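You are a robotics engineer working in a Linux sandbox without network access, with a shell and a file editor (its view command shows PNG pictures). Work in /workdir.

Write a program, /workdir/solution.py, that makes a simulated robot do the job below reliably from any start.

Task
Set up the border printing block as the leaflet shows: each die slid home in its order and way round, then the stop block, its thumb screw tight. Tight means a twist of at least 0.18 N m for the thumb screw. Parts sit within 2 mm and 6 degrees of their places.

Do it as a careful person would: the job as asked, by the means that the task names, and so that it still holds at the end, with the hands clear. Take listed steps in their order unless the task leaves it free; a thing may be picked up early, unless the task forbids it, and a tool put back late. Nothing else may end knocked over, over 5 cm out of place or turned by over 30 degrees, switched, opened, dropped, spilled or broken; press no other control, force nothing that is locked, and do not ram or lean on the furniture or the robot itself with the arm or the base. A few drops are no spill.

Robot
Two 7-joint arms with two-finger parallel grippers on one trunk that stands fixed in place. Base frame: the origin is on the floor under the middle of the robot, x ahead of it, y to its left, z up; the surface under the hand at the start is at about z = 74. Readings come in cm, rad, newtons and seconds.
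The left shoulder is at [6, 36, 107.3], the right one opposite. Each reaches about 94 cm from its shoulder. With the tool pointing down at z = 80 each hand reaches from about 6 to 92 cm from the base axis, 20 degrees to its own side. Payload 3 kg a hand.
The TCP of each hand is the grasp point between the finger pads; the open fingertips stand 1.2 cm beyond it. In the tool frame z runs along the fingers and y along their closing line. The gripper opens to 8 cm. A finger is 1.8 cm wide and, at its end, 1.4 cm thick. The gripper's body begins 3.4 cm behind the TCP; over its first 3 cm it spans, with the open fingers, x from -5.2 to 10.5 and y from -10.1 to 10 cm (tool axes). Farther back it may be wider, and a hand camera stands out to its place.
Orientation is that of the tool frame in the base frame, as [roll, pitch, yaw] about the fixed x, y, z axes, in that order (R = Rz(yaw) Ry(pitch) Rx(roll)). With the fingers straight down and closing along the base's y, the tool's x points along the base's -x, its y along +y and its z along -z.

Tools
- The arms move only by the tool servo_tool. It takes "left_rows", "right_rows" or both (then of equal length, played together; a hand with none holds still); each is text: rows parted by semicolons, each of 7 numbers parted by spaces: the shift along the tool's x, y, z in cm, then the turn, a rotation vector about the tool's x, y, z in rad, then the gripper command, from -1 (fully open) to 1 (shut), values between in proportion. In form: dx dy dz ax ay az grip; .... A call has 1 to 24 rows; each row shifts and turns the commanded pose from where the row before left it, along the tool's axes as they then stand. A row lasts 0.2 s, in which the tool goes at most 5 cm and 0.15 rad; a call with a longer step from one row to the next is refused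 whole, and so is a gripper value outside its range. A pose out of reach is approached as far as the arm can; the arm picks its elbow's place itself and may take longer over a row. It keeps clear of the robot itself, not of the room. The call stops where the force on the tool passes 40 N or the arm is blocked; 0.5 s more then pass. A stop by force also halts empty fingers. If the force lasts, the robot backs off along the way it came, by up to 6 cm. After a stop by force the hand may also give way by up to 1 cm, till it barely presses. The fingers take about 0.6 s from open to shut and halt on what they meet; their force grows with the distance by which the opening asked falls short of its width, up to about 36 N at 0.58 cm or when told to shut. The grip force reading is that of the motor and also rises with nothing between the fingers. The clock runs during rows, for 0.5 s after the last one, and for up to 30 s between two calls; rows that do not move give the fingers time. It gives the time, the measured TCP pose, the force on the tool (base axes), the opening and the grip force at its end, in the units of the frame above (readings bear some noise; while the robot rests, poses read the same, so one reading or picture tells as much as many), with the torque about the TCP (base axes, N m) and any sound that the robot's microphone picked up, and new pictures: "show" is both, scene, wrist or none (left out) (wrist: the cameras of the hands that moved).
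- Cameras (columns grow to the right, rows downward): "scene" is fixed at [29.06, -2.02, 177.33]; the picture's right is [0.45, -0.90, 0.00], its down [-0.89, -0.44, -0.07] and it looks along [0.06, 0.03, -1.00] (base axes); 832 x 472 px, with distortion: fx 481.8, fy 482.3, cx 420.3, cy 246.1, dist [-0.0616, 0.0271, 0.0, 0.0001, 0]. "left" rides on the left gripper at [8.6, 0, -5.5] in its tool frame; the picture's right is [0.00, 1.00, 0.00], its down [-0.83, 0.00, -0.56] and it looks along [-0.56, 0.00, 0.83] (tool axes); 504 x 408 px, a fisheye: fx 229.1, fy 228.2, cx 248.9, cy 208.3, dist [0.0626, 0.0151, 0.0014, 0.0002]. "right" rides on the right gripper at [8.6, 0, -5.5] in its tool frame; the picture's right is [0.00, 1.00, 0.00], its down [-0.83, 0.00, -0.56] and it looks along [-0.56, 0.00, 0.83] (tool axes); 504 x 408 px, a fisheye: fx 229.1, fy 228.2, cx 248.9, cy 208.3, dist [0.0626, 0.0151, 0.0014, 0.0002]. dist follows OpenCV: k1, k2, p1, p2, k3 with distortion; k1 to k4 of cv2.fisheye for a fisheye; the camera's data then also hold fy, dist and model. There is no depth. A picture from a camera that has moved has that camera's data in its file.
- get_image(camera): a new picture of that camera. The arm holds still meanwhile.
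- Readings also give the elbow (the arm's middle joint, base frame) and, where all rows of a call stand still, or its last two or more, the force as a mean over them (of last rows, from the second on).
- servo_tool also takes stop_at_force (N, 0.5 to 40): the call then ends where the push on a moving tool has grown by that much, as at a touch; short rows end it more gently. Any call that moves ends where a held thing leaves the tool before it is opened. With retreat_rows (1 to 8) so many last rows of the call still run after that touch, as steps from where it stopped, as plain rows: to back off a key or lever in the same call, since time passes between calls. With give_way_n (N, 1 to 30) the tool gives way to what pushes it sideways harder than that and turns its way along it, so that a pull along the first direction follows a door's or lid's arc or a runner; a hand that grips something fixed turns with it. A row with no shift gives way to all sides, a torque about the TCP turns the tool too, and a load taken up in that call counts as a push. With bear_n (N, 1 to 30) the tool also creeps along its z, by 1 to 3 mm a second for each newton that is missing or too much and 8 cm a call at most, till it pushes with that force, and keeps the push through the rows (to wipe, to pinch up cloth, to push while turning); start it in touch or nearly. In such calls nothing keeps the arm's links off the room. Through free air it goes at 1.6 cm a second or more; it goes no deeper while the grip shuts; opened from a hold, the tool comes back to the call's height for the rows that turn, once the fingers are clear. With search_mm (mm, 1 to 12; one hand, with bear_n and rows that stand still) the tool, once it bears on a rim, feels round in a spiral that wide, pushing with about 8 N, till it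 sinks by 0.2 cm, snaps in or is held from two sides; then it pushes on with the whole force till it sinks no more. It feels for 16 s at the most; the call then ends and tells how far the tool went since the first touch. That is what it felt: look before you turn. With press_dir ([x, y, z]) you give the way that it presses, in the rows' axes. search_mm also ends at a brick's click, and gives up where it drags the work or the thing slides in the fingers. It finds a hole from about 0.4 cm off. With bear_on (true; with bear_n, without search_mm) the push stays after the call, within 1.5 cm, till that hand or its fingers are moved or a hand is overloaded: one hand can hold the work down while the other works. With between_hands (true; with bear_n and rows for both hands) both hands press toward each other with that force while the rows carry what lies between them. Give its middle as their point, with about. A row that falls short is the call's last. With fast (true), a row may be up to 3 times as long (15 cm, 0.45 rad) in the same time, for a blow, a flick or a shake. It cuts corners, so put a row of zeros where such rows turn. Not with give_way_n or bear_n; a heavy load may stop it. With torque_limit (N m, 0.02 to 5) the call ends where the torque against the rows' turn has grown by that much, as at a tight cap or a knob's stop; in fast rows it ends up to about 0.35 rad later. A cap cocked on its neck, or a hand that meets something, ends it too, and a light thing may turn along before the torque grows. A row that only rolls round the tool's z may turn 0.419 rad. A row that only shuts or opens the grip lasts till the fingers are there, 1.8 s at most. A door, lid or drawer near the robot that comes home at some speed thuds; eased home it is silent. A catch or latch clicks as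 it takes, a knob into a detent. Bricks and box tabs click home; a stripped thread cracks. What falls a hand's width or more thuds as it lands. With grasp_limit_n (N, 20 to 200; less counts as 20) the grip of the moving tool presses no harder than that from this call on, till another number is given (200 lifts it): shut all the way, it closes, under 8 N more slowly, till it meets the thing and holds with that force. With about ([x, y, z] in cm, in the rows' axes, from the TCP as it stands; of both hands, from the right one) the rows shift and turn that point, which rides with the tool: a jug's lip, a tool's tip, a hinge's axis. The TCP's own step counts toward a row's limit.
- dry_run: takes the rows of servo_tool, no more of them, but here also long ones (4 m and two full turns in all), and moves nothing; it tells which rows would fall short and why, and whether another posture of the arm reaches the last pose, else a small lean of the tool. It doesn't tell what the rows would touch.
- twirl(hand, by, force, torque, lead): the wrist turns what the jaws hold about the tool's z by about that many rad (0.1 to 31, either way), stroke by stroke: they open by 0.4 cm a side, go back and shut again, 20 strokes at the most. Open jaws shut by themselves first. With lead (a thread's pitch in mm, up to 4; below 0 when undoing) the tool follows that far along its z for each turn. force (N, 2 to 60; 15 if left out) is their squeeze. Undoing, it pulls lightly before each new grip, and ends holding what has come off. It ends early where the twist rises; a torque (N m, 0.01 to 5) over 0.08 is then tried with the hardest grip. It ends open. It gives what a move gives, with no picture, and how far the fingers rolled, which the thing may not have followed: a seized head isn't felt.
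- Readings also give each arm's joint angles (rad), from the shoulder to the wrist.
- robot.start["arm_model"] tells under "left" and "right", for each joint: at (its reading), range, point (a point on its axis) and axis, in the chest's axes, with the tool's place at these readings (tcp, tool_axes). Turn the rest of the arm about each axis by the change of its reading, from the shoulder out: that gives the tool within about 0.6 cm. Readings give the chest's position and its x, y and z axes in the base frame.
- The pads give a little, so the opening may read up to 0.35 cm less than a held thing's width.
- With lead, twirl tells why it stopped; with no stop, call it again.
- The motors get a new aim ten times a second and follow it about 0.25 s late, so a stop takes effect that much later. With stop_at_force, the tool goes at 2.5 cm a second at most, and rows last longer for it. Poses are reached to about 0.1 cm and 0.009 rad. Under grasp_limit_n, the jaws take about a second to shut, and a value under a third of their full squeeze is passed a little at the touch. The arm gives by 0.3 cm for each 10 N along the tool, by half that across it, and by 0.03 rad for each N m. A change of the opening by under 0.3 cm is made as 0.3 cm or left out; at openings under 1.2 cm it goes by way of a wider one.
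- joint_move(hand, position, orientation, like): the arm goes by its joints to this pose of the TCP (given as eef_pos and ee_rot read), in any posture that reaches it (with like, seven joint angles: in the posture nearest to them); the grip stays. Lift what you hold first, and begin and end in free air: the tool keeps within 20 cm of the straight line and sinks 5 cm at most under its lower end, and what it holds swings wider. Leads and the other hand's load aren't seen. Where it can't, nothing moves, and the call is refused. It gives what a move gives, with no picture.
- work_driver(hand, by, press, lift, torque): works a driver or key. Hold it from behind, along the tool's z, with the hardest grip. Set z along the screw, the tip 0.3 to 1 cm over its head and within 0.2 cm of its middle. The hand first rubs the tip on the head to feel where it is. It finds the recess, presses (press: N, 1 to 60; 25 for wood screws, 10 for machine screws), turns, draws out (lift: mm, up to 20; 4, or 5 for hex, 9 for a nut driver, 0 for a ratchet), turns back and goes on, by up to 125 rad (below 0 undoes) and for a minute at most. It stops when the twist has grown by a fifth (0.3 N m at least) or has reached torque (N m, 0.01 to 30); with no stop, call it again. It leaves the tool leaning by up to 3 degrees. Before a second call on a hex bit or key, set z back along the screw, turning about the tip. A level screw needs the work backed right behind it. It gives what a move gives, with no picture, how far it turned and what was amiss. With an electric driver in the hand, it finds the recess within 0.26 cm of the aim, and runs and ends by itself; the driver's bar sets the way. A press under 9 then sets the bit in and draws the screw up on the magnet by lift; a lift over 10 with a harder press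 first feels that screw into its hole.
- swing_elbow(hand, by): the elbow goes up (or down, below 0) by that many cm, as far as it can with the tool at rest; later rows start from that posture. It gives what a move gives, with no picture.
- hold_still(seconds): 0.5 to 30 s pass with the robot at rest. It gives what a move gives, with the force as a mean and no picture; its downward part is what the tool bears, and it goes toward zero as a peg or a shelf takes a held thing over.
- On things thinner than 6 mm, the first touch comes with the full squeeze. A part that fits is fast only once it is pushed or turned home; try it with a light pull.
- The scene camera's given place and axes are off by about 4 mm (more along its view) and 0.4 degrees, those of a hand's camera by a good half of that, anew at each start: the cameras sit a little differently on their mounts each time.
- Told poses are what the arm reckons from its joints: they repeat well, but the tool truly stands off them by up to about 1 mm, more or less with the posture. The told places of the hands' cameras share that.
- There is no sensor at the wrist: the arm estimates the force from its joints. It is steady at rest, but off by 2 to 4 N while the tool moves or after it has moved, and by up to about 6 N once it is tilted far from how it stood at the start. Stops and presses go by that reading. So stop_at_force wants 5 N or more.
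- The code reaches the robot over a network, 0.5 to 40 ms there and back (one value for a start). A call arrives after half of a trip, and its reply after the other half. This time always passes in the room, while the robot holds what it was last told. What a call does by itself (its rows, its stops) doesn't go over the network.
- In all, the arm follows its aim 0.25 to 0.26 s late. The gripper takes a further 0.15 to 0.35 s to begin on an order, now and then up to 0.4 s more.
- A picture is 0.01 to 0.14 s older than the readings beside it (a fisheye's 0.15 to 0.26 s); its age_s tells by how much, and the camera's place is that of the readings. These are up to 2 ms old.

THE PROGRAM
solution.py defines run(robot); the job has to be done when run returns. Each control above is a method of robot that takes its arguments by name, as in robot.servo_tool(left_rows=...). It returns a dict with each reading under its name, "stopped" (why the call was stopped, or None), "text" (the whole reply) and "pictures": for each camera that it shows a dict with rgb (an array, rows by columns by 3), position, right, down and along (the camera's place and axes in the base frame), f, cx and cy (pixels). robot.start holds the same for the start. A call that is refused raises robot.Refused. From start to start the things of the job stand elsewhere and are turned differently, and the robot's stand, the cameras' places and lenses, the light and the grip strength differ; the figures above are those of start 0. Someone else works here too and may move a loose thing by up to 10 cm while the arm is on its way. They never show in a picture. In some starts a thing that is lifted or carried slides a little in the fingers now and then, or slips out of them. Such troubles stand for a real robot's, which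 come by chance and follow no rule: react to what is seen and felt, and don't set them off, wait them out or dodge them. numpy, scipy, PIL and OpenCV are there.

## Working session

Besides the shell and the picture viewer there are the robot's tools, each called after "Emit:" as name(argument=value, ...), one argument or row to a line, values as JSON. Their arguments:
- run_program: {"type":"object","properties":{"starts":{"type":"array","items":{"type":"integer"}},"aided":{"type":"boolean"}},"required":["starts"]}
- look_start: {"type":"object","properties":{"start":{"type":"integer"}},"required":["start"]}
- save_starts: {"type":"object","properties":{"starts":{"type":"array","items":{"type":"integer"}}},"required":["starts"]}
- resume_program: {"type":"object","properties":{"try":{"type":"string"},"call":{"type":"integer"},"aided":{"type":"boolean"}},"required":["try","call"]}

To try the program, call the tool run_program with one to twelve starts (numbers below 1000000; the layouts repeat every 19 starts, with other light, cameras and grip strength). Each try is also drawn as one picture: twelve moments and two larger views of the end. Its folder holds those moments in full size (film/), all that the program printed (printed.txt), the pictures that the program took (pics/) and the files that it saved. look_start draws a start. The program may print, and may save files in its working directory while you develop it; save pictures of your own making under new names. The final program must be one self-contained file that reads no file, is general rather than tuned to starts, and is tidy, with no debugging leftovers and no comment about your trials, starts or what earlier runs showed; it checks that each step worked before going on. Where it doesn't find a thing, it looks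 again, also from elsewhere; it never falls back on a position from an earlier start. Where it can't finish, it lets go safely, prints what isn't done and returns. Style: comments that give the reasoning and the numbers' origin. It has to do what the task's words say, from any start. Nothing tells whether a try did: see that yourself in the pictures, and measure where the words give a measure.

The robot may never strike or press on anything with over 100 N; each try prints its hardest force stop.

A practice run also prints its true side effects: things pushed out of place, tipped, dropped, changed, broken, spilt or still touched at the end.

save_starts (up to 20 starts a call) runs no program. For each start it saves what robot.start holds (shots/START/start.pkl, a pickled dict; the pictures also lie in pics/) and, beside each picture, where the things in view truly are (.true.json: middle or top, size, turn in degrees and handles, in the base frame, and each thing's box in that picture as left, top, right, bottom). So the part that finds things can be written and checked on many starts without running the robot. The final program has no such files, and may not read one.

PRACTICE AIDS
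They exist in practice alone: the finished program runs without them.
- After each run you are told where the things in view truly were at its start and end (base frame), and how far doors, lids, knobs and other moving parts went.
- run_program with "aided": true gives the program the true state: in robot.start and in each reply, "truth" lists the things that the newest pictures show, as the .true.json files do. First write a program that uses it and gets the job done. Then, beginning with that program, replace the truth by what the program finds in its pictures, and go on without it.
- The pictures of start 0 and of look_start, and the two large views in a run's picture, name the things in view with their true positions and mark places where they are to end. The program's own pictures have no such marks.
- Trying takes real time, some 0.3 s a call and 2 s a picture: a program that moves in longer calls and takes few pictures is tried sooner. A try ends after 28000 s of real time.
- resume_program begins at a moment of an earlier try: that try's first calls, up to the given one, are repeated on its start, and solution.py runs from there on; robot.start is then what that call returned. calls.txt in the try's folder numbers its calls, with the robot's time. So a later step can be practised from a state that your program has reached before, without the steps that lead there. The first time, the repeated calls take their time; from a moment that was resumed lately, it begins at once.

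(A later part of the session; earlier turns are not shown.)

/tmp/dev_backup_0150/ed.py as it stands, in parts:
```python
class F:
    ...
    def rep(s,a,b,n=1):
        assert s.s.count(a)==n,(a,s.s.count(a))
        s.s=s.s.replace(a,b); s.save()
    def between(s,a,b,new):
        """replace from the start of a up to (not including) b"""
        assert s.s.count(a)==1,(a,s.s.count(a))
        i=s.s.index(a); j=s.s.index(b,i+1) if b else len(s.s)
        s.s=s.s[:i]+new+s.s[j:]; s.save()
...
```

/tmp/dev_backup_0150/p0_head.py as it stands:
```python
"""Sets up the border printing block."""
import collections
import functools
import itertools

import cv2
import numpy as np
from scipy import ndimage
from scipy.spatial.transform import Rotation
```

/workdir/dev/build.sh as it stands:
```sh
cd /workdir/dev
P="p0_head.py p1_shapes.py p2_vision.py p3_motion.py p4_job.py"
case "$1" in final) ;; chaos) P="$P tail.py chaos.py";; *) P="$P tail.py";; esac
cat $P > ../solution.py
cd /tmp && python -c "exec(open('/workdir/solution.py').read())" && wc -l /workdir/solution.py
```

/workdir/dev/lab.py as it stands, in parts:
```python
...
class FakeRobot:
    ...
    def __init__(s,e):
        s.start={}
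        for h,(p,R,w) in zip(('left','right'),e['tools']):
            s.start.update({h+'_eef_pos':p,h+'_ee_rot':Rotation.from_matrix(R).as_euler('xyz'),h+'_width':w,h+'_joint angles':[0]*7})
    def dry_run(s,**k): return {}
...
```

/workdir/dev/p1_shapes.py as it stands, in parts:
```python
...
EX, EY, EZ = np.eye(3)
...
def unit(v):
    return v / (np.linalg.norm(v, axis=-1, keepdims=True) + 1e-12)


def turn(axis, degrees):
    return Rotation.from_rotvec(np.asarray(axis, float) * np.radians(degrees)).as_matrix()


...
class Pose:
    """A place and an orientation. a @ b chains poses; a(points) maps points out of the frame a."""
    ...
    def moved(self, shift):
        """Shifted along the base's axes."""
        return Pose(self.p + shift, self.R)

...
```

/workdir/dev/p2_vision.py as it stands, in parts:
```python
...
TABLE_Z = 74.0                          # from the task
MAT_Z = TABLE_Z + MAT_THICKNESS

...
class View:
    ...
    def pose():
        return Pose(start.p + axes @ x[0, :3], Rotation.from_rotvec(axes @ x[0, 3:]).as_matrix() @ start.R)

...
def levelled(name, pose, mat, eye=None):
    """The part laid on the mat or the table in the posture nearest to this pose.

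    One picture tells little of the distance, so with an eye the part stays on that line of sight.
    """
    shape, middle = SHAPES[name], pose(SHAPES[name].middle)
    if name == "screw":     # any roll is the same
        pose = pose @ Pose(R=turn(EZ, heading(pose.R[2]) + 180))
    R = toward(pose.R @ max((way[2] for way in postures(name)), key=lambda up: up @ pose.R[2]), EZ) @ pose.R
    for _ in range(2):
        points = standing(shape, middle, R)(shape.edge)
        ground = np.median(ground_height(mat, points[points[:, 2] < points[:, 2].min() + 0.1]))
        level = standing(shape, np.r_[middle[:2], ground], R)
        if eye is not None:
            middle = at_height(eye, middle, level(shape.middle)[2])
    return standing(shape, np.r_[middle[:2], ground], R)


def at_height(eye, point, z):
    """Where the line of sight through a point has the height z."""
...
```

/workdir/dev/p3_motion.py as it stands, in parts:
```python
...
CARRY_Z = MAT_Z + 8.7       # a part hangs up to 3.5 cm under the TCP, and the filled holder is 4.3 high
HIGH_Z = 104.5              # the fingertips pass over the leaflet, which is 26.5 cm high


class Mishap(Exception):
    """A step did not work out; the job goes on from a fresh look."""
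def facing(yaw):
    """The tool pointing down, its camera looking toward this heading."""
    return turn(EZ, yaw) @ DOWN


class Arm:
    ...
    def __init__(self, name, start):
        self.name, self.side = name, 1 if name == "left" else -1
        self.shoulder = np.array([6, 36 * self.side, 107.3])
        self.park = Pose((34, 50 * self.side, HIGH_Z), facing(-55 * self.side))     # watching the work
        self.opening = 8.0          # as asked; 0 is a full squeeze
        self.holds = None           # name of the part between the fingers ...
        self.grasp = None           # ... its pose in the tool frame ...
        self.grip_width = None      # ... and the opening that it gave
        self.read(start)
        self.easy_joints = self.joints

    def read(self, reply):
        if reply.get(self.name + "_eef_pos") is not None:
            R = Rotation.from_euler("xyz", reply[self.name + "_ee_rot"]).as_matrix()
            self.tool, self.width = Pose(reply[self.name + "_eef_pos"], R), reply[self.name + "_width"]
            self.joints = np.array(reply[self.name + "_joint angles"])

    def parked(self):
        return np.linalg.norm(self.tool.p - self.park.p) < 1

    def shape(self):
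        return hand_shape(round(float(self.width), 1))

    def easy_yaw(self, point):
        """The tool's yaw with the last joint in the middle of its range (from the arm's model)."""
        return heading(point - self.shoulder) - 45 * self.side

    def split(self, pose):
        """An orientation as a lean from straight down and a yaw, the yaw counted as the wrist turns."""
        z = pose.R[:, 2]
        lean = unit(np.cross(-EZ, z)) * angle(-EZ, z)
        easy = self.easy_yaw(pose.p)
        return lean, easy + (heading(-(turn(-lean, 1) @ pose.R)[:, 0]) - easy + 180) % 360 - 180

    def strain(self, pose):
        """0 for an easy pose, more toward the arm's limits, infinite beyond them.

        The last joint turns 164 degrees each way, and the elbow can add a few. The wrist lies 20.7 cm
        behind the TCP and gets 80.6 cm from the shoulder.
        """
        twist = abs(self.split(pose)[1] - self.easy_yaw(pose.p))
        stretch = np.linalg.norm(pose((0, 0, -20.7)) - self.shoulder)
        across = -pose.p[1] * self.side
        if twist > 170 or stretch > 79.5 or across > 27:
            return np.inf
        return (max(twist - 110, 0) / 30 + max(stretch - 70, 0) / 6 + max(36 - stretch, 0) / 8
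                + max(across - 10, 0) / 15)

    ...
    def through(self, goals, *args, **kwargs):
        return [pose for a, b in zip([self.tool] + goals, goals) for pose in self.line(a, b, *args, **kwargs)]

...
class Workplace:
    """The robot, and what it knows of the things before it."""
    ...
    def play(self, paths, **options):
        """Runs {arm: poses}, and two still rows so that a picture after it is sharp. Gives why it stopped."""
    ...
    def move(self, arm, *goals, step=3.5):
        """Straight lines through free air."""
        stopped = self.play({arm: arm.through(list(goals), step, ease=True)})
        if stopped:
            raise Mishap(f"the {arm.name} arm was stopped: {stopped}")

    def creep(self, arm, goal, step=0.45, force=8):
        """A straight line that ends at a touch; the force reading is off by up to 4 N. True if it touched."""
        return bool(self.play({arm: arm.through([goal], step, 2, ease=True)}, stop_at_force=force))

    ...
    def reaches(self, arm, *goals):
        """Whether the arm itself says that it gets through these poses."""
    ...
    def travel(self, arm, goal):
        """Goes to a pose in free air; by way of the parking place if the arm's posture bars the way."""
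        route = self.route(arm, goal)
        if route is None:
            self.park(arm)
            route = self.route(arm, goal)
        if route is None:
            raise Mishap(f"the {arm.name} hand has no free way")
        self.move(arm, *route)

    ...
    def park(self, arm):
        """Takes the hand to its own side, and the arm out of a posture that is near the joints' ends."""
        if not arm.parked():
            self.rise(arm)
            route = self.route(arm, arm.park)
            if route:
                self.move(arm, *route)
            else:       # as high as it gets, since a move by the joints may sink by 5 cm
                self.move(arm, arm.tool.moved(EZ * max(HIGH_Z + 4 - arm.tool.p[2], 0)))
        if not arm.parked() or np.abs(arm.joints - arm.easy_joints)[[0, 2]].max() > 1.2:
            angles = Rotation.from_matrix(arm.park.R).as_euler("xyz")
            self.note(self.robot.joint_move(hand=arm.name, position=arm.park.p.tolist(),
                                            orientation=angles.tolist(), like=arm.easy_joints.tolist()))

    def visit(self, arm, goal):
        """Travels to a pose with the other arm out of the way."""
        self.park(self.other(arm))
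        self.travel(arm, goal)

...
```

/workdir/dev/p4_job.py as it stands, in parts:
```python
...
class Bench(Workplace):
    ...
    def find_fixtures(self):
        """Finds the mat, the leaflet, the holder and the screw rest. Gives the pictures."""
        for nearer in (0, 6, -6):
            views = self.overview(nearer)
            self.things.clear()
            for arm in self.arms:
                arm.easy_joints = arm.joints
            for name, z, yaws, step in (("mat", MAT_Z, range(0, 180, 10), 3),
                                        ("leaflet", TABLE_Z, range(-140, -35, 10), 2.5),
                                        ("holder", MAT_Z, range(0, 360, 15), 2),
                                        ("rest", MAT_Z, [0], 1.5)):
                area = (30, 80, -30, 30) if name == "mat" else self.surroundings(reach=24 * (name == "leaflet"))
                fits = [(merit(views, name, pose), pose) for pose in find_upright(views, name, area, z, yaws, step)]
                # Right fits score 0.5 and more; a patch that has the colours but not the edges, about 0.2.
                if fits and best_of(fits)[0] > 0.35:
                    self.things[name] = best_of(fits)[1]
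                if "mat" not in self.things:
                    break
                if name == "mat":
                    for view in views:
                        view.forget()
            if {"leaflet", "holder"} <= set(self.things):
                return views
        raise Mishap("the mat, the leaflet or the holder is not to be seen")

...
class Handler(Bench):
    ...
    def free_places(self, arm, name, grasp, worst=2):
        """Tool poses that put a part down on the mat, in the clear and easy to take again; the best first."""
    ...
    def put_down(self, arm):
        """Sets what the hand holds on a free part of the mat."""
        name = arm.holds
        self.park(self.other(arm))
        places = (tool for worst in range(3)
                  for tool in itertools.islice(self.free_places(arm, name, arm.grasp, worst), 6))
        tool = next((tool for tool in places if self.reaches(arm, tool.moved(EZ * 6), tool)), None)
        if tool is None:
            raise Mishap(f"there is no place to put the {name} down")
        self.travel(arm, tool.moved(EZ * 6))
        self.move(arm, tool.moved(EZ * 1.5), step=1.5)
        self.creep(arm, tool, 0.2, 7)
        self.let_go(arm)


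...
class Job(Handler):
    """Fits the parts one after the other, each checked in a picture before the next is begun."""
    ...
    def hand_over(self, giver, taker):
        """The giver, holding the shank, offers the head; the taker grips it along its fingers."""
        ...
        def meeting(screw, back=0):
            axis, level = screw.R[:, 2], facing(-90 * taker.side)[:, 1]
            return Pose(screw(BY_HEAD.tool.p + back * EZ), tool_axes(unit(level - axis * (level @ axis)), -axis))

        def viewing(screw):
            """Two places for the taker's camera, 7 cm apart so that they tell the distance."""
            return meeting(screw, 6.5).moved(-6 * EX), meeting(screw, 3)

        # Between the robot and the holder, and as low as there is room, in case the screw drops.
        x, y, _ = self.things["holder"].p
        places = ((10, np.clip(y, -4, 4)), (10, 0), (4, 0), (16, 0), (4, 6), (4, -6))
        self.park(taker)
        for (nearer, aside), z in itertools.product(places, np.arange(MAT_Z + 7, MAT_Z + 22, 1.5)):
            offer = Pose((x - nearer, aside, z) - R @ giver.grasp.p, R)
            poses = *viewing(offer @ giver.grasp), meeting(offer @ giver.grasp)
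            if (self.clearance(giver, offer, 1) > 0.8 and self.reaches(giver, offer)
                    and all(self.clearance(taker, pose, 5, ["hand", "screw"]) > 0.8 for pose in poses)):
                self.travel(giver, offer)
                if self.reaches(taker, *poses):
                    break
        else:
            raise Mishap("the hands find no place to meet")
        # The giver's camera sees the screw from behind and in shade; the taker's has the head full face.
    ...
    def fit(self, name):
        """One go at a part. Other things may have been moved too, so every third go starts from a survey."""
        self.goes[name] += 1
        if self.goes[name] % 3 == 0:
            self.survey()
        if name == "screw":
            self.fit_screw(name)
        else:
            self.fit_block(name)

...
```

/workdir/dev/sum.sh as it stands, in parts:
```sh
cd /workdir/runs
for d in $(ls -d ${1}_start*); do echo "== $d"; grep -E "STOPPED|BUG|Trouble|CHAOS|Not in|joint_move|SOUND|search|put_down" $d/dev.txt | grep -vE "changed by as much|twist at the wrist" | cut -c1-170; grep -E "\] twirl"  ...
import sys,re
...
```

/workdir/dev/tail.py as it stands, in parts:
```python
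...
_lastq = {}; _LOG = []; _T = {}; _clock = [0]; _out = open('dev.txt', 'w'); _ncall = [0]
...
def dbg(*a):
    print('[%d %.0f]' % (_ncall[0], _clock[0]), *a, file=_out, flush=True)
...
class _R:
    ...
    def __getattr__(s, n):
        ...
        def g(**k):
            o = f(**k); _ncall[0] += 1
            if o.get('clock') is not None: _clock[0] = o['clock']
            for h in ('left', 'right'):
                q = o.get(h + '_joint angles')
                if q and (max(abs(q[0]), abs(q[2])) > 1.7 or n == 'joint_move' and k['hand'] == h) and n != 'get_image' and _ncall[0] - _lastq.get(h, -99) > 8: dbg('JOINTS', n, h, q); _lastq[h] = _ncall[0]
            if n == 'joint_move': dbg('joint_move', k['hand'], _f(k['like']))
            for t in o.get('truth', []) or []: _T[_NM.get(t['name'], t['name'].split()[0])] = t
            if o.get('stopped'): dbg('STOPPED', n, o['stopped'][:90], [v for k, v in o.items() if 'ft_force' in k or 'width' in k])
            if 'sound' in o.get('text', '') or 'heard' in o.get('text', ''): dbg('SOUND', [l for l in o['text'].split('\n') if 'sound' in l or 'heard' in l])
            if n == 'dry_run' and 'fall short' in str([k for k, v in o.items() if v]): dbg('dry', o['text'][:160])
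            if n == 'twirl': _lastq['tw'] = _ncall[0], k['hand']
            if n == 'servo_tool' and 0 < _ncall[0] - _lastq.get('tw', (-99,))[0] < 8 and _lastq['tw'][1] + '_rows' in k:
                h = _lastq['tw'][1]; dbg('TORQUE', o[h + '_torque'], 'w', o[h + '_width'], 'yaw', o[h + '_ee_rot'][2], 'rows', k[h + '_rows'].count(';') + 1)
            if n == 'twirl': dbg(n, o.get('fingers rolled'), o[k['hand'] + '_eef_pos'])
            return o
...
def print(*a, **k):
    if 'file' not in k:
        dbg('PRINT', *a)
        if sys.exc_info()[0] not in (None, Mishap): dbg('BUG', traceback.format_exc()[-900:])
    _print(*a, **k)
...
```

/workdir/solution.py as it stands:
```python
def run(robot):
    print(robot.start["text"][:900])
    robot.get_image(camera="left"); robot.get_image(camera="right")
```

Emit:
resume_program(
  try="040_start219",
  call=450,
)

```text
start 219: the program ran to its end; ended at 755 s after 2 calls; force stops 0; side effects: bb screw is still touched; picture: runs/042_start219/film.png
truly, at the start (base frame, cm): lotus die middle [43.0, -22.9, 76.2], turned 176.0 degrees; fish die middle [25.5, 19.0, 76.2], turned 81.0 degrees; elephant die middle [42.0, -15.8, 76.2], turned -142.0 degrees; leaf die middle [57.5, 24.4, 76.2], turned 180.0 degrees; sun die middle [58.7, 4.0, 76.1], turned -105.0 degrees; stop block middle [28.4, 2.1, 75.5], turned 179.0 degrees; thumb screw middle [51.2, 10.2, 76.1], turned -84.0 degrees; printing block leaflet middle [75.7, 3.1, 87.3], turned -92.0 degrees; die holder middle [44.5, 6.0, 76.0], turned -90.0 degrees; grey project board middle [41.5, 6.0, 74.4], turned -90.0 degrees; screw rest middle [34.5, 34.0, 75.7], turned -90.0 degrees
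truly, at the end (base frame, cm): lotus die middle [44.4, 17.1, 77.6], turned -90.0 degrees; fish die middle [44.5, 13.9, 77.6], turned -90.0 degrees; sun die middle [44.5, 4.3, 77.6], turned -90.0 degrees; stop block middle [44.5, -0.2, 76.9], turned -90.0 degrees; thumb screw middle [34.6, 4.0, 89.1], turned -4.0 degrees; grey project board middle [41.5, 6.0, 74.4], turned -90.0 degrees; die holder middle [44.5, 8.1, 76.0], turned -90.0 degrees; screw rest middle [34.5, 34.0, 75.7], turned -90.0 degrees; printing block leaflet middle [75.7, 3.1, 87.3], turned -92.0 degrees
clock: 755.0
left_eef_pos: [34.62, 5.21, 89.05]
left_ee_rot: [3.002, 1.543, 1.428]
left_ft_force: [-0.7, -3.5, -2.9]
left_torque: [-0.19, 0.24, -0.09]
left_width: 0.45
left_grip_force: 24.2
left_joint angles: [2.152, -1.576, -2.313, 2.45, -2.108, -0.415, -0.077]
left_elbow: [28.41, 59.0, 101.61]
right_eef_pos: [33.93, -49.98, 104.51]
right_ee_rot: [-3.138, 0.002, -2.185]
right_ft_force: [0.3, -1.3, 0.7]
right_torque: [0.32, -0.07, 0.0]
right_width: 4.17
right_grip_force: 0.1
right_joint angles: [-0.218, -0.764, -0.241, 2.806, -0.187, 1.089, -1.264]
right_elbow: [-10.1, -34.4, 135.71]
left joints allow a turn about the tool's z of: [4.189, -2.269]
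the left wrist leant on something, up to 36 N
chest position: [0.01, -0.02, 107.3]
chest axes: [[1.0, 0.0, -0.0001], [0.0, 1.0, 0.0], [0.0001, 0.0, 1.0]]
stops so far: 1
stopped in row 19 (left hand): the arm was blocked (hand on something outsi
```

```bash
cd /workdir; cat dev/p0_head.py dev/p1_shapes.py dev/p2_vision.py dev/p3_motion.py > solution.py; cat >> solution.py <<'EOF'

def run(robot):
    w = Workplace(robot); L, R = w.arms
    last = {}
    note = w.note
    def n2(r):
        last.update(r); return note(r)
    w.note = n2
    def swivel(a):
        d = a.tool((0, 0, -20.7)) - a.shoulder
        return -a.side * (np.array(last[a.name + '_elbow']) - a.shoulder) @ unit(np.cross(d, EZ))
    def jm(a, like):
        w.note(robot.joint_move(hand=a.name, position=a.park.p.tolist(), orientation=Rotation.from_matrix(a.park.R).as_euler('xyz').tolist(), like=list(map(float, like))))
    w.play({a: a.through([a.park], 4, ease=True) for a in w.arms})
    a = L
    for like in ([-0.7, -0.77, 0.23, 2.8, 0.18, 1.1, -1.57], [-0.46, -0.76, 0, 2.8, 0, 1.08, -1.42], [-0.2, -0.77, -0.25, 2.8, -0.2, 1.1, -1.27], [0.1, -0.85, -0.55, 2.8, -0.45, 1.18, -1.05]):
        out = []
        for p in ((28, 10), (45, 0), (66, 10), (50, -15), (45, 32)):
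            for dy in (-130, 0, 130):
                jm(a, like); s0 = swivel(a); q = a.joints.copy()
                P = np.array([*p, 85.]); goal = Pose(P, facing(a.easy_yaw(P) + dy))
                if p[0] > 60: w.move(a, Pose((50, 20, 95), goal.R))
                goal = Pose(np.minimum(P, (56, 99, 99)), goal.R)
                w.move(a, goal); o = '%.0f' % swivel(a); q2 = a.joints[2]
                w.move(a, a.park); out.append('%s(%.1f|%.2f)' % (o, q2, a.joints[0] - q[0]))
        print(np.round(q, 2).tolist(), 'park swivel %.0f:' % s0, ' '.join(out))
EOF
python3 - <<'EOF'
s=open('/workdir/solution.py').read()
s=s.replace("                if p[0] > 60: w.move(a, Pose((50, 20, 95), goal.R))\n","").replace("np.minimum(P, (56, 99, 99))","P")
open('/workdir/solution.py','w').write(s)
EOF
```

```text
(no output)
```

Emit:
run_program(
  starts=[217],
  aided=true,
)

```text
start 217: the program ran to its end; ended at 716 s after 229 calls; force stops 0; side effects: none; picture: runs/043_start217/film.png
truly, at the start (base frame, cm): lotus die middle [62.2, -32.5, 76.2], turned 149.0 degrees; fish die middle [51.7, -3.9, 76.2], turned 39.0 degrees; elephant die middle [56.0, -34.6, 76.2], turned -58.0 degrees; leaf die middle [74.8, 25.6, 76.2], turned 115.0 degrees; sun die middle [77.8, -7.6, 76.2], turned 148.0 degrees; stop block middle [46.9, -18.4, 75.5], turned -22.0 degrees; thumb screw middle [71.1, 2.0, 76.1], turned 116.0 degrees; screw rest middle [54.5, 24.0, 75.7], turned -90.0 degrees; die holder middle [64.5, -4.0, 76.0], turned -90.0 degrees; grey project board middle [61.5, -4.0, 74.4], turned -90.0 degrees; printing block leaflet middle [95.4, -10.0, 87.3], turned -86.0 degrees
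truly, at the end (base frame, cm): lotus die middle [62.2, -32.5, 76.2], turned 149.0 degrees; fish die middle [51.7, -3.9, 76.2], turned 39.0 degrees; elephant die middle [56.0, -34.6, 76.2], turned -58.0 degrees; leaf die middle [74.8, 25.6, 76.2], turned 115.0 degrees; sun die middle [77.8, -7.6, 76.2], turned 148.0 degrees; stop block middle [46.9, -18.4, 75.5], turned -22.0 degrees; thumb screw middle [71.1, 2.0, 76.1], turned 116.0 degrees; screw rest middle [54.5, 24.0, 75.7], turned -90.0 degrees
[-0.67, -0.76, 0.2, 2.81, 0.15, 1.08, -1.55] park swivel -5: -12(1.5|-0.80) -29(1.6|-0.60) -31(1.6|-0.38) 6(0.5|-0.01) 10(0.8|-0.04) -17(2.1|0.04) 7(0.5|-0.01) 8(0.6|-0.01) 9(0.6|-0.03) 10(0.6|0.00) 11(0.7|-0.05) -15(2.2|0.04) 0(0.2|0.00) 1(0.6|-0.01) -6(1.8|0.05)
[-0.44, -0.74, -0.02, 2.81, -0.01, 1.07, -1.41] park swivel 0: 19(-1.5|0.97) -29(1.6|-0.80) -31(1.6|-0.57) 3(0.3|0.02) 6(0.6|-0.02) 10(0.8|-0.00) 4(0.3|0.03) 5(0.3|-0.03) 6(0.4|-0.02) 6(0.4|0.02) 8(0.5|-0.02) 10(0.6|-0.03) -0(-0.1|0.04) 0(0.4|-0.01) 1(0.9|-0.03)
[-0.19, -0.76, -0.27, 2.8, -0.2, 1.1, -1.25] park swivel 6: 20(-1.6|0.74) 17(-1.5|0.90) -31(1.6|-0.81) -0(-0.0|0.02) 3(0.3|-0.01) 6(0.5|-0.03) 0(0.0|0.02) 1(0.1|-0.01) 2(0.2|-0.03) 3(0.2|0.02) 4(0.3|0.00) 6(0.4|-0.02) -0(-0.5|0.02) 0(-0.0|-0.01) 1(0.5|-0.02)
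[0.12, -0.86, -0.55, 2.79, -0.44, 1.17, -1.04] park swivel 14: 20(-1.6|0.46) 17(-1.5|0.62) 11(-1.4|0.67) -5(-0.4|0.04) -1(-0.1|0.00) 2(0.2|-0.03) -5(-0.3|0.02) -3(-0.2|-0.00) -2(-0.1|-0.02) -3(-0.2|0.03) -0(-0.0|-0.00) 2(0.1|-0.04) -3(-1.2|0.01) -0(-0.5|0.01) 0(0.0|-0.02)
```

```bash
cd /workdir; python3 - <<'EOF'
s=open('/workdir/solution.py').read()
i=s.index("    a = L\n    for like in")
s=s[:i]+'''    a = L
    like = [0.1, -0.85, -0.53, 2.79, -0.43, 1.17, -1.05]
    def show(t): print(t, '%.0f' % swivel(a), np.round(a.joints, 1).tolist(), 'z', round(last['left_elbow'][2]), end=' | ')
    def go(t, *goals):
        try: w.move(a, *goals)
        except Mishap as m: print('STOP', str(m)[30:90])
        show(t)
    for p, dy in (((28, 10), -130), ((28, 10), 130), ((30, -8), 0), ((26, 22), 0)):
        for swing in (0, 1):
            jm(a, like); P = np.array([*p, 86.])
            go('near', Pose(P, facing(a.easy_yaw(P) + dy)))
            if swing:
                r = robot.swing_elbow(hand='left', by=30); w.note(r); show('swung')
            go('offer', Pose((34.5, 4, 95), turn(EX, -90) @ facing(-90)))
            if swing:
                r = robot.swing_elbow(hand='left', by=30); w.note(r); show('swung')
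            go('back', Pose((45, 5, 92), facing(-90)))
            if swing:
                r = robot.swing_elbow(hand='left', by=30); w.note(r); show('swung')
            w.move(a, a.tool.moved(EZ * 16)); print()
    print(r['text'][-300:])
'''
open('/workdir/solution.py','w').write(s)
EOF
```

```text
(no output)
```

Emit:
run_program(
  starts=[217],
  aided=true,
)

```text
start 217: the program ran to its end; ended at 180 s after 57 calls; force stops 0; side effects: none; picture: runs/044_start217/film.png
truly, at the start (base frame, cm): lotus die middle [62.2, -32.5, 76.2], turned 149.0 degrees; fish die middle [51.7, -3.9, 76.2], turned 39.0 degrees; elephant die middle [56.0, -34.6, 76.2], turned -58.0 degrees; leaf die middle [74.8, 25.6, 76.2], turned 115.0 degrees; sun die middle [77.8, -7.6, 76.2], turned 148.0 degrees; stop block middle [46.9, -18.4, 75.5], turned -22.0 degrees; thumb screw middle [71.1, 2.0, 76.1], turned 116.0 degrees; screw rest middle [54.5, 24.0, 75.7], turned -90.0 degrees; die holder middle [64.5, -4.0, 76.0], turned -90.0 degrees; grey project board middle [61.5, -4.0, 74.4], turned -90.0 degrees; printing block leaflet middle [95.4, -10.0, 87.3], turned -86.0 degrees
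truly, at the end (base frame, cm): lotus die middle [62.2, -32.5, 76.2], turned 149.0 degrees; fish die middle [51.7, -3.9, 76.2], turned 39.0 degrees; elephant die middle [56.0, -34.6, 76.2], turned -58.0 degrees; leaf die middle [74.8, 25.6, 76.2], turned 115.0 degrees; sun die middle [77.8, -7.6, 76.2], turned 148.0 degrees; stop block middle [46.9, -18.4, 75.5], turned -22.0 degrees; thumb screw middle [71.1, 2.0, 76.1], turned 116.0 degrees; grey project board middle [61.5, -4.0, 74.4], turned -90.0 degrees; screw rest middle [54.5, 24.0, 75.7], turned -90.0 degrees; die holder middle [64.5, -4.0, 76.0], turned -90.0 degrees
near 21 [2.1, -0.7, -1.5, 2.8, -1.1, 0.8, -2.3] z 132 | STOP ped in row 16 (left hand): the arm was blocked (arm near the
offer 19 [2.0, -0.6, -1.7, 3.0, -0.7, -0.2, -2.0] z 133 | back 7 [2.6, -0.2, -2.0, 2.4, -0.4, 0.7, -0.6] z 137 | 
near 21 [2.1, -0.7, -1.5, 2.8, -1.2, 0.8, -2.3] z 132 | swung 4 [1.6, -0.2, -0.8, 2.9, -0.3, 0.4, -2.8] z 139 | offer 32 [1.9, -1.7, -1.9, 2.9, 0.4, -0.1, -2.2] z 101 | swung 20 [2.0, -0.7, -1.7, 2.8, 1.7, 0.8, -3.0] z 131 | back -5 [1.7, 0.2, -1.0, 2.4, 0.2, 0.7, -1.1] z 138 | swung -5 [1.7, 0.2, -1.0, 2.4, 0.2, 0.7, -1.1] z 138 | 
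near 9 [1.9, -0.3, -1.2, 2.9, -0.6, 0.5, 1.9] z 138 | offer -2 [0.9, 0.1, -0.5, 2.8, 2.0, 1.5, -2.9] z 138 | back -1 [1.0, 0.1, -0.3, 2.4, 0.0, 0.7, -0.9] z 138 | 
near 10 [2.0, -0.3, -1.3, 2.9, -0.7, 0.5, 2.0] z 138 | swung 7 [1.8, -0.2, -1.1, 2.9, -0.5, 0.4, 1.9] z 139 | STOP ped in row 12 (left hand): the arm was blocked (arm near the
offer 15 [1.9, -0.4, -1.5, 3.0, -0.8, 0.0, 1.1] z 136 | swung 4 [1.6, -0.2, -0.7, 2.9, 1.2, 0.2, -0.4] z 140 | back -2 [1.2, 0.1, -0.5, 2.4, 0.1, 0.7, -1.0] z 138 | swung -2 [1.2, 0.1, -0.5, 2.4, 0.1, 0.7, -1.0] z 138 | 
near 1 [1.0, 0.2, 0.1, 2.4, -0.1, 0.5, -0.7] z 136 | offer 0 [0.1, 0.1, 0.3, 2.8, 2.0, 1.4, -2.9] z 138 | back 1 [0.3, 0.1, 0.4, 2.4, -0.1, 0.7, -0.9] z 138 | 
near 1 [1.0, 0.2, 0.1, 2.4, -0.0, 0.5, -0.8] z 136 | swung 1 [1.0, 0.2, 0.1, 2.4, -0.0, 0.5, -0.8] z 136 | offer 0 [0.1, 0.1, 0.3, 2.8, 2.0, 1.4, -2.9] z 138 | swung 0 [0.1, 0.1, 0.3, 2.8, 2.0, 1.4, -2.9] z 138 | back 1 [0.3, 0.1, 0.4, 2.4, -0.1, 0.7, -0.9] z 138 | swung 1 [0.3, 0.1, 0.4, 2.4, -0.1, 0.7, -0.9] z 138 | 
near -31 [-1.0, -1.7, 1.2, 3.0, 1.2, 1.8, -2.0] z 105 | offer -18 [-1.2, -0.6, 1.7, 2.9, 2.3, 1.9, -2.7] z 133 | back -29 [-1.0, -1.2, 1.5, 2.3, 1.3, 1.4, -1.7] z 118 | 
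near -31 [-1.0, -1.7, 1.2, 3.0, 1.2, 1.8, -2.0] z 106 | swung -31 [-1.0, -1.7, 1.2, 3.0, 1.2, 1.8, -2.0] z 106 | offer -18 [-1.2, -0.6, 1.7, 2.9, 2.3, 1.9, -2.7] z 133 | swung -6 [-1.5, -0.2, 1.9, 2.8, 2.0, 1.6, -2.8] z 138 | back -4 [-1.5, -0.2, 2.2, 2.4, 0.2, 0.7, -1.0] z 138 | swung -4 [-1.5, -0.2, 2.2, 2.4, 0.2, 0.7, -1.0] z 138 | 

right_torque: [-0.15, 0.07, 0.22]
right_width: 8.01
right_grip_force: 0.0
right_joint angles: [-0.03, -0.799, -0.415, 2.794, -0.33, 1.126, -1.141]
right_elbow: [-11.5, -38.79, 134.68]
chest position: [0.01, 0.01, 107.3]
chest axes: [[1.0, 0.0, 0.0], [0.0, 1.0, 0.0], [0.0, 0.0, 1.0]]
stops so far: 2
```

```bash
cd /workdir; python3 - <<'EOF'
exec(open('/workdir/dev/ed.py').read())
f=F('p3_motion.py')
f.rep('''HIGH_Z = 104.5              # the fingertips pass over the leaflet, which is 26.5 cm high
''','''HIGH_Z = 104.5              # the fingertips pass over the leaflet, which is 26.5 cm high
# Either arm at its parking place with the elbow up, from where it stays up on the way to the mat.
PARKED_JOINTS = [0.1, -0.85, -0.53, 2.79, -0.43, 1.17, -1.05]
''')
f.rep('''        self.read(start)
        self.easy_joints = self.joints
''','''        self.read(start)
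''')
f.rep('''            self.joints = np.array(reply[self.name + "_joint angles"])
''','''            self.joints, self.elbow = (np.array(reply[self.name + key]) for key in ("_joint angles", "_elbow"))
''')
f.rep('''    def shape(self):
        return hand_shape''','''    def droop(self):
        """How far the elbow has sunk sideways, out of the upright plane through shoulder and wrist."""
        return abs((self.elbow - self.shoulder) @ unit(np.cross(self.tool(WRIST) - self.shoulder, EZ)))

    def shape(self):
        return hand_shape''')
f.rep('''# Either arm at its parking''','''WRIST = -20.7 * EZ          # in the tool frame, from the arm's model
# Either arm at its parking''')
f.rep('''        The last joint turns 164 degrees each way, and the elbow can add a few. The wrist lies 20.7 cm
        behind the TCP and gets 80.6 cm from the shoulder.
''','''        The last joint turns 164 degrees each way, and the elbow can add a few. The wrist gets 80.6 cm
        from the shoulder.
''')
f.rep('pose((0, 0, -20.7))','pose(WRIST)')
f.rep('''        """Goes to a pose in free air; by way of the parking place if the arm's posture bars the way."""
''','''        """Goes to a pose in free air; by way of the parking place if the arm's posture bars the way."""
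        # The elbow sinks a little with many moves. Left to go on, it would let the wrist down on the table.
        if arm.droop() > 10 and not arm.parked():
            self.note(self.robot.swing_elbow(hand=arm.name, by=40))
''')
f.rep('''        if not arm.parked() or np.abs(arm.joints - arm.easy_joints)[[0, 2]].max() > 1.2:
''','''        if not arm.parked() or np.abs(arm.joints - PARKED_JOINTS)[[0, 2]].max() > 0.4:
''')
f.rep('like=arm.easy_joints.tolist()','like=PARKED_JOINTS')
f.rep('''                self.move(arm, arm.tool.moved(EZ * max(HIGH_Z + 4 - arm.tool.p[2], 0)))
''','''                self.move(arm, arm.tool.moved(EZ * max(HIGH_Z + 4 - arm.tool.p[2], 0)))
''')
f=F('p4_job.py')
f.rep('''            for arm in self.arms:
                arm.easy_joints = arm.joints
''','')
f.between('''        places = (tool for worst in range(3)
''','''        self.travel(arm, tool.moved(EZ * 6))
        self.move(arm, tool.moved(EZ * 1.5), step=1.5)
        self.creep(arm, tool, 0.2, 7)''','''        for _ in range(2):
            places = (tool for worst in range(3)
                      for tool in itertools.islice(self.free_places(arm, name, arm.grasp, worst), 6))
            tool = next((tool for tool in places if self.reaches(arm, tool.moved(EZ * 6), tool)), None)
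            if tool:
                break
            self.park(arm)      # its posture may be what bars the way
        else:
            raise Mishap(f"there is no place to put the {name} down")
''')
f.rep('''        self.park(taker)
        for (nearer, aside), z in''','''        # The giver gets there upright and only then leans, so that its wrist bends the way that has room.
        self.visit(giver, Pose((x - places[0][0], places[0][1], CARRY_Z), facing(-90 * giver.side)))
        for (nearer, aside), z in''')
f.rep('''        self.goes[name] += 1
''','''        self.goes[name] += 1
        for arm in self.arms:
            if abs(arm.joints[2]) > 1.6:        # the upper arm has rolled over half way to its end
                self.park(arm)
''')
f=F('tail.py')
f.rep('''            if n == 'joint_move': dbg(''','''            if 'leant' in o.get('text', ''): dbg('LEANT', [l for l in o['text'].split('\\n') if 'leant' in l])
            for h in ('left', 'right'):
                if o.get(h + '_elbow') and n != 'get_image' and o[h + '_elbow'][2] < 118 and abs(o[h + '_joint angles'][2]) > 0.8 and _ncall[0] - _lastq.get('e', -99) > 6: dbg('ELBOW', h, o[h + '_elbow'], o[h + '_eef_pos']); _lastq['e'] = _ncall[0]
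            if n == 'swing_elbow': dbg('swing', k['hand'], o[k['hand'] + '_elbow'], o.get('stopped'))
            if n == 'joint_move': dbg(''')
f=F('lab.py')
f.rep("h+'_joint angles':[0]*7}","h+'_joint angles':[0]*7,h+'_elbow':[0,0,0]}")
EOF
sed -i 's/STOPPED|BUG/STOPPED|LEANT|BUG/; s/joint_move|SOUND/SOUND/' dev/sum.sh
grep -n easy_joints dev/p*.py; awk '/def free_places/,/def shove/' dev/p4_job.py; awk '/def lift/,/def put_down/' dev/p4_job.py
cat dev/p0_head.py dev/p1_shapes.py dev/p2_vision.py dev/p3_motion.py dev/p4_job.py > solution.py; cat >> solution.py <<'EOF'

def run(robot):
    w = Job(robot); L, R = w.arms
    low = {}; note = w.note; events = []
    def n2(r):
        try: return note(r)
        finally:
            for a in w.arms: low[a.name] = min(low.get(a.name, 999), a.elbow[2])
            if 'leant' in r['text']: events.append('LEANT')
    w.note = n2
    w.things.update(mat=Pose((61.5, -4, MAT_Z), turn(EZ, 90)), leaflet=Pose((86, -10.8, 74), turn(EZ, -86)))
    w.play({a: a.through([a.park], 4, ease=True) for a in w.arms})
    rng = np.random.default_rng(0)
    w.check_grasp = lambda *a: None; w.look = lambda a: None
    def grip(arm, name, g): events.append('q4 %.1f %.1f q3 %.2f %.2f z %.0f' % (L.joints[4], R.joints[4], L.joints[3], R.joints[3], L.tool.p[2]))
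    w.grip = grip
    for hx, hy in ((44.5, 8), (49.5, -2)):
        for p, dy in (((28, 10), -130), ((28, 10), 130), ((27, 22), 0), ((38, 1), 150), ((55, 30), -140)):
            for lean in (90, 45):
                if hx > 45 and lean == 45: continue
                low.clear(); events.clear()
                w.things['holder'] = Pose((hx, hy + 70, MAT_Z), turn(EZ, -90))
                P = np.array([*p, CARRY_Z + 1])
                try:
                    w.visit(L, Pose(P, facing(L.easy_yaw(P) + dy)))
                    L.holds, L.grip_width = 'screw', 0.45
                    L.grasp = Pose((0, 0, 1.2)) if lean == 90 else Pose((-0.9, 0, 0.3), turn(EY, -90))
                    w.things['screw'] = L.tool @ L.grasp; L.opening = 0.6
                    w.hand_over(L, R)
                    w.travel(R, Pose((hx, hy - 10, 86), facing(90)))
                except Exception as m: events.append(str(m)[:100])
                print(hx, p, dy, lean, {k: round(v) for k, v in low.items()}, events)
                L.holds = None; w.things.pop('screw', None)
                w.park(R); w.park(L)
EOF
grep -n "Grasp(" dev/p4_job.py | head
```

```text
    def free_places(self, arm, name, grasp, worst=2):
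        """Tool poses that put a part down on the mat, in the clear and easy to take again; the best first."""
        others = [(SHAPES[n], pose.inv()) for n, pose in self.things.items() if n not in (name, "mat")]
        places = self.things["mat"](grid(-26, 27, -11.5, 12, 2.3, 0).reshape(-1, 3))
        room = np.min([shape.distance(back(places + EZ)) for shape, back in others], 0).clip(None, 8)
        away = np.linalg.norm(places[:, :2] - (50, 10 * arm.side), axis=1)      # where the arm leans most freely
        places = places[np.argsort(away - 4 * room)][:12]
        for up, place in itertools.product(ways_down(name, grasp, worst), places):
            up, found = grasp.R @ up, []
            for yaw in range(-135, 136, 45) if angle(up, -EZ) < 62 else ():
                R = facing(arm.easy_yaw(place) + yaw) @ toward(up, -EZ)
                lying = standing(SHAPES[name], place + 0.05 * EZ, R @ grasp.R)
                tool = lying @ grasp.inv()
                lacking = np.clip(-self.clearance(arm, tool, 7, [name, "hand"]), 0, None)
                if arm.strain(tool) < 1.5 and lacking < (0.05, 0.4, 1)[worst]:      # it may drop by that much
                    then = self.options(name, levelled(name, lying, self.things["mat"]))
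                    cost = arm.strain(tool) + 5 * lacking + abs(yaw) / 900 + (then[0].cost if then else 20)
                    found.append((-cost, tool.moved(EZ * lacking)))
            if found:
                yield best_of(found)[1]

    def plan(self, name, change=0.4):
        """The first of the options for which there is room and which the arm says it reaches, or None.

        A part that no grasp can stand upright is turned part of the way, or at least moved into the open.
        """
        for worst, plan in itertools.product(range(3), self.options(name, self.things[name], change)):
            arm, tool = plan.arm, plan.part @ plan.grasp.tool
            hover = tool @ Pose(-HOVER * EZ)
            if angle(tool.R[:, 2], -EZ) > 58:
                continue
            openings = [min(plan.grasp.width + spare, 8) for spare in (2.4, 1.2, 0.7)[:2 + (worst > 0)]]
            opening = next((w for w in openings
                            if all(self.clearance(arm, p, w, [name, "hand"]) > 0 for p in (tool, hover))), None)
            if opening is None:
                continue
            later = plan.later
            if later is None:
                later = list(itertools.islice(self.free_places(arm, name, plan.grasp.tool.inv(), worst), 1))
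                if not later:
                    continue
            self.park(self.other(arm))
            if self.reaches(arm, hover, tool, hover, *later):
                return plan._replace(opening=opening)
        return None

    def shove(self, name):
    def lift(self, plan):
        """Lifts the gripped part. True if it can go on; if not, it is put down for a better grasp."""
        self.rise(plan.arm)
        if plan.grasp.width != SHANK:       # a screw held by its shank is hidden behind the fingers
            self.check_grasp(plan.arm)
        if plan.later is None:
            self.put_down(plan.arm)
        return plan.later is not None

    def check_grasp(self, arm, views=None):
        """Measures how the part sits in the fingers, as it may have slid. Gives the pictures."""
        views = views or [self.look(arm)]
        score, pose = fit_held(views, arm.holds, self.things[arm.holds], arm.tool)
        if score < (0.2 if arm.holds == "stop" else 0.35):      # in the hand's shade light wood reads dark
            raise Mishap(f"the {arm.holds} sits badly in the fingers")
        self.things[arm.holds], arm.grasp = pose, arm.tool.inv() @ pose
        return views

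    def let_go(self, arm):
        arm.holds = None
        self.fingers(arm, arm.width + 1.4)
        self.rise(arm)

    def put_down(self, arm):
291:            yield Grasp(tool, width, cost + abs(lean) / 12 + 4 * abs(aside), direct)
514:BY_HEAD = Grasp(Pose((NECK + 1.4) * EZ, DOWN), 2 * HEAD_RADIUS, 0, True)
```

Emit:
run_program(
  starts=[217],
  aided=true,
)

```text
start 217: the program ran to its end; ended at 812 s after 722 calls; force stops 0; side effects: none; picture: runs/045_start217/film.png
truly, at the start (base frame, cm): lotus die middle [62.2, -32.5, 76.2], turned 149.0 degrees; fish die middle [51.7, -3.9, 76.2], turned 39.0 degrees; elephant die middle [56.0, -34.6, 76.2], turned -58.0 degrees; leaf die middle [74.8, 25.6, 76.2], turned 115.0 degrees; sun die middle [77.8, -7.6, 76.2], turned 148.0 degrees; stop block middle [46.9, -18.4, 75.5], turned -22.0 degrees; thumb screw middle [71.1, 2.0, 76.1], turned 116.0 degrees; screw rest middle [54.5, 24.0, 75.7], turned -90.0 degrees; die holder middle [64.5, -4.0, 76.0], turned -90.0 degrees; grey project board middle [61.5, -4.0, 74.4], turned -90.0 degrees; printing block leaflet middle [95.4, -10.0, 87.3], turned -86.0 degrees
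truly, at the end (base frame, cm): lotus die middle [62.2, -32.5, 76.2], turned 149.0 degrees; fish die middle [51.7, -3.9, 76.2], turned 39.0 degrees; elephant die middle [56.0, -34.6, 76.2], turned -58.0 degrees; leaf die middle [74.8, 25.6, 76.2], turned 115.0 degrees; sun die middle [77.8, -7.6, 76.2], turned 148.0 degrees; stop block middle [46.9, -18.4, 75.5], turned -22.0 degrees; thumb screw middle [71.1, 2.0, 76.1], turned 116.0 degrees; screw rest middle [54.5, 24.0, 75.7], turned -90.0 degrees
44.5 (28, 10) -130 90 {'left': 125, 'right': 115} ['q4 2.2 1.7 q3 2.54 2.48 z 86']
44.5 (28, 10) -130 45 {'left': 127, 'right': 134} ['q4 1.8 1.9 q3 2.70 2.55 z 87']
44.5 (28, 10) 130 90 {'left': 98, 'right': 122} ['q4 1.7 1.7 q3 2.47 2.48 z 86']
44.5 (28, 10) 130 45 {'left': 118, 'right': 134} ['q4 -2.5 1.9 q3 2.46 2.55 z 87']
44.5 (27, 22) 0 90 {} ['the left hand has no free way']
44.5 (27, 22) 0 45 {} ['the left hand has no free way']
44.5 (38, 1) 150 90 {'left': 98, 'right': 132} ['q4 1.9 2.0 q3 2.49 2.52 z 86']
44.5 (38, 1) 150 45 {'left': 126, 'right': 121} ['q4 -1.0 2.1 q3 2.74 2.46 z 83']
44.5 (55, 30) -140 90 {'left': 129, 'right': 123} ['q4 2.1 1.7 q3 2.53 2.48 z 86']
44.5 (55, 30) -140 45 {'left': 134, 'right': 121} ['q4 2.0 2.1 q3 2.65 2.48 z 83']
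49.5 (28, 10) -130 90 {'left': 99, 'right': 130} ['q4 0.2 2.2 q3 2.69 2.51 z 86']
49.5 (28, 10) 130 90 {'left': 119, 'right': 131} ['q4 2.0 2.1 q3 2.59 2.50 z 86']
49.5 (27, 22) 0 90 {} ['the left hand has no free way']
49.5 (38, 1) 150 90 {'left': 99, 'right': 128} ['q4 0.2 2.0 q3 2.69 2.48 z 86']
49.5 (55, 30) -140 90 {'left': 132, 'right': 131} ['q4 1.8 2.2 q3 2.57 2.50 z 86']
```

```bash
cd /workdir; cp solution.py /tmp/k.py; python3 - <<'EOF'
exec(open('/workdir/dev/ed.py').read())
f=F('p4_job.py')
f.between('''        # Between the robot and the holder, and as low''','''            poses = *viewing''','''        # Beside the holder and as low as there is room, in case the screw drops. Within 42 cm of the robot's
        # middle, the arms would be folded so far that their elbows are forced down.
        x, y, _ = self.things["holder"].p
        places = [(x + ahead, aside) for ahead in (-10, 9, -4, 4) for aside in (np.clip(y, -4, 4), 0, 6, -6)
                  if x + ahead > 42]
        # The giver gets there upright and only then leans, so that its wrist bends the way that has room.
        self.visit(giver, Pose((*places[0], CARRY_Z), facing(-90 * giver.side)))
        for place, z in itertools.product(places, np.arange(MAT_Z + 7, MAT_Z + 22, 1.5)):
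            offer = Pose((*place, z) - R @ giver.grasp.p, R)
''')
k=open('/tmp/k.py').read(); k=k[k.rindex('\ndef run(robot):'):]
k=k.replace("((44.5, 8), (49.5, -2))","((54.5, 8), (44.5, 8))").replace("((27, 22), 0), ","").replace("                if hx > 45 and lean == 45: continue\n","")
k=k.replace("    w.grip = grip\n","    w.grip = grip\n    tr = w.travel\n    def travel(arm, goal):\n        tr(arm, goal); events.append('%s%.0f' % (arm.name[0], arm.elbow[2]))\n    w.travel = travel\n").replace("events)\n                L.holds","' '.join(events))\n                L.holds")
k=k.replace("mat=Pose((61.5, -4, MAT_Z)","mat=Pose((56, -4, MAT_Z + 3)")
open('/tmp/ktail.py','w').write(k)
EOF
cat dev/p0_head.py dev/p1_shapes.py dev/p2_vision.py dev/p3_motion.py dev/p4_job.py /tmp/ktail.py > solution.py; sed -i 's/^MAT_Z = TABLE_Z + MAT_THICKNESS/MAT_Z = TABLE_Z + MAT_THICKNESS + 3.5/' solution.py; grep -n "^MAT_Z" solution.py
```

```text
346:MAT_Z = TABLE_Z + MAT_THICKNESS + 3.5
```

Emit:
run_program(
  starts=[217],
  aided=true,
)

```text
start 217: the program ran to its end; ended at 926 s after 440 calls; force stops 0; side effects: none; picture: runs/046_start217/film.png
truly, at the start (base frame, cm): lotus die middle [62.2, -32.5, 76.2], turned 149.0 degrees; fish die middle [51.7, -3.9, 76.2], turned 39.0 degrees; elephant die middle [56.0, -34.6, 76.2], turned -58.0 degrees; leaf die middle [74.8, 25.6, 76.2], turned 115.0 degrees; sun die middle [77.8, -7.6, 76.2], turned 148.0 degrees; stop block middle [46.9, -18.4, 75.5], turned -22.0 degrees; thumb screw middle [71.1, 2.0, 76.1], turned 116.0 degrees; screw rest middle [54.5, 24.0, 75.7], turned -90.0 degrees; die holder middle [64.5, -4.0, 76.0], turned -90.0 degrees; grey project board middle [61.5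, -4.0, 74.4], turned -90.0 degrees; printing block leaflet middle [95.4, -10.0, 87.3], turned -86.0 degrees
truly, at the end (base frame, cm): lotus die middle [62.2, -32.5, 76.2], turned 149.0 degrees; fish die middle [51.7, -3.9, 76.2], turned 39.0 degrees; elephant die middle [56.0, -34.6, 76.2], turned -58.0 degrees; leaf die middle [74.8, 25.6, 76.2], turned 115.0 degrees; sun die middle [77.8, -7.6, 76.2], turned 148.0 degrees; stop block middle [46.9, -18.4, 75.5], turned -22.0 degrees; thumb screw middle [71.1, 2.0, 76.1], turned 116.0 degrees; screw rest middle [54.5, 24.0, 75.7], turned -90.0 degrees
54.5 (28, 10) -130 90 {'left': 133, 'right': 105} l134 l136 l134 r105 r131 q4 1.8 1.7 q3 2.50 2.39 z 91 r127
54.5 (28, 10) -130 45 {'left': 133, 'right': 128} l133 l136 l136 r131 r134 q4 1.7 1.3 q3 2.46 2.36 z 85 r128
54.5 (28, 10) 130 90 {'left': 99, 'right': 101} l125 l136 l100 r101 r129 q4 -0.1 1.7 q3 2.63 2.39 z 91 r127
54.5 (28, 10) 130 45 {'left': 122, 'right': 128} l139 l132 l123 r131 r134 q4 -0.8 1.3 q3 2.55 2.35 z 85 r128
54.5 (38, 1) 150 90 {'left': 134, 'right': 101} l138 l137 l134 r101 r129 q4 1.8 1.7 q3 2.49 2.39 z 91 r127
54.5 (38, 1) 150 45 {'left': 124, 'right': 128} l138 l136 l125 r131 r134 q4 -0.2 1.3 q3 2.61 2.35 z 85 r128
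54.5 (55, 30) -140 90 {'left': 134, 'right': 101} l136 l135 l134 r101 r130 q4 1.9 1.7 q3 2.51 2.39 z 91 r127
54.5 (55, 30) -140 45 {'left': 134, 'right': 128} l137 l136 l136 r131 r134 q4 1.6 1.9 q3 2.45 2.36 z 85 r128
44.5 (28, 10) -130 90 {'left': 131, 'right': 105} l133 l132 l131 r105 r127 q4 1.9 1.5 q3 2.24 2.15 z 91 r133
44.5 (28, 10) -130 45 {'left': 133, 'right': 132} l134 l133 l133 r136 r134 q4 1.5 1.5 q3 2.21 2.11 z 85 r135
44.5 (28, 10) 130 90 {'left': 100, 'right': 100} l124 l132 l100 r100 r126 q4 -0.0 1.5 q3 2.36 2.14 z 91 r133
44.5 (28, 10) 130 45 {'left': 118, 'right': 130} l139 l128 l118 r136 r132 q4 -0.8 1.7 q3 2.29 2.11 z 85 r135
44.5 (38, 1) 150 90 {'left': 100, 'right': 100} l138 l132 l100 r100 r126 q4 -0.0 1.5 q3 2.36 2.15 z 91 r133
44.5 (38, 1) 150 45 {'left': 121, 'right': 132} l138 l132 l121 r136 r134 q4 -0.3 1.5 q3 2.33 2.11 z 85 r135
44.5 (55, 30) -140 90 {'left': 130, 'right': 100} l136 l130 l130 r100 r126 q4 1.6 1.5 q3 2.23 2.14 z 91 r133
44.5 (55, 30) -140 45 {'left': 131, 'right': 130} l136 l131 l133 r136 r132 q4 1.5 1.7 q3 2.21 2.11 z 85 r135
```

```bash
cd /workdir; python3 - <<'EOF'
exec(open('/workdir/dev/ed.py').read())
f=F('p4_job.py')
f.between('''        # Beside the holder and as low as there is room''','''        for place, z in itertools.product(places''','''        # Beside the holder and as low as there is room, in case the screw drops. Within 42 cm of the robot's
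        # middle, the arms would be folded nearly to their ends.
        x, y, _ = self.things["holder"].p
        places = [(x + ahead, aside) for ahead in (-10, 9, -4, 4) for aside in (np.clip(y, -4, 4), 0, 6, -6)
                  if x + ahead > 42]
        self.visit(giver, half_way(giver, CARRY_Z * EZ))
        self.travel(taker, half_way(taker, (CARRY_Z + 4) * EZ - 16 * giver.side * EY))
''')
f.rep('''            return meeting(screw, 6.5).moved(-6 * EX), meeting(screw, 3)
''','''            return meeting(screw, 6.5).moved(-6 * EX), meeting(screw, 3)

        def half_way(arm, offset):
            """A tool that leans by way of this pose has its wrist bend upward, and not down to the table."""
            tipped = turn(EY, 25) @ turn(EX, -35 * arm.side) @ facing(-90 * arm.side)
            return Pose((*places[0], 0) + offset, tipped)
''')
k=open('/tmp/ktail.py').read()
k=k.replace("((54.5, 8), (44.5, 8))","((54.5, 8), (44.5, 8), (64.5, 8))").replace("((28, 10), -130), ","").replace("        for p, dy in","        for p, dy in").replace("                low.clear()","                if hx > 60 and p[0] != 28: continue\n                low.clear()")
open('/tmp/ktail.py','w').write(k)
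EOF
cat dev/p0_head.py dev/p1_shapes.py dev/p2_vision.py dev/p3_motion.py dev/p4_job.py /tmp/ktail.py > solution.py; sed -i 's/^MAT_Z = TABLE_Z + MAT_THICKNESS/MAT_Z = TABLE_Z + MAT_THICKNESS + 3.5/' solution.py
```

```text
(no output)
```

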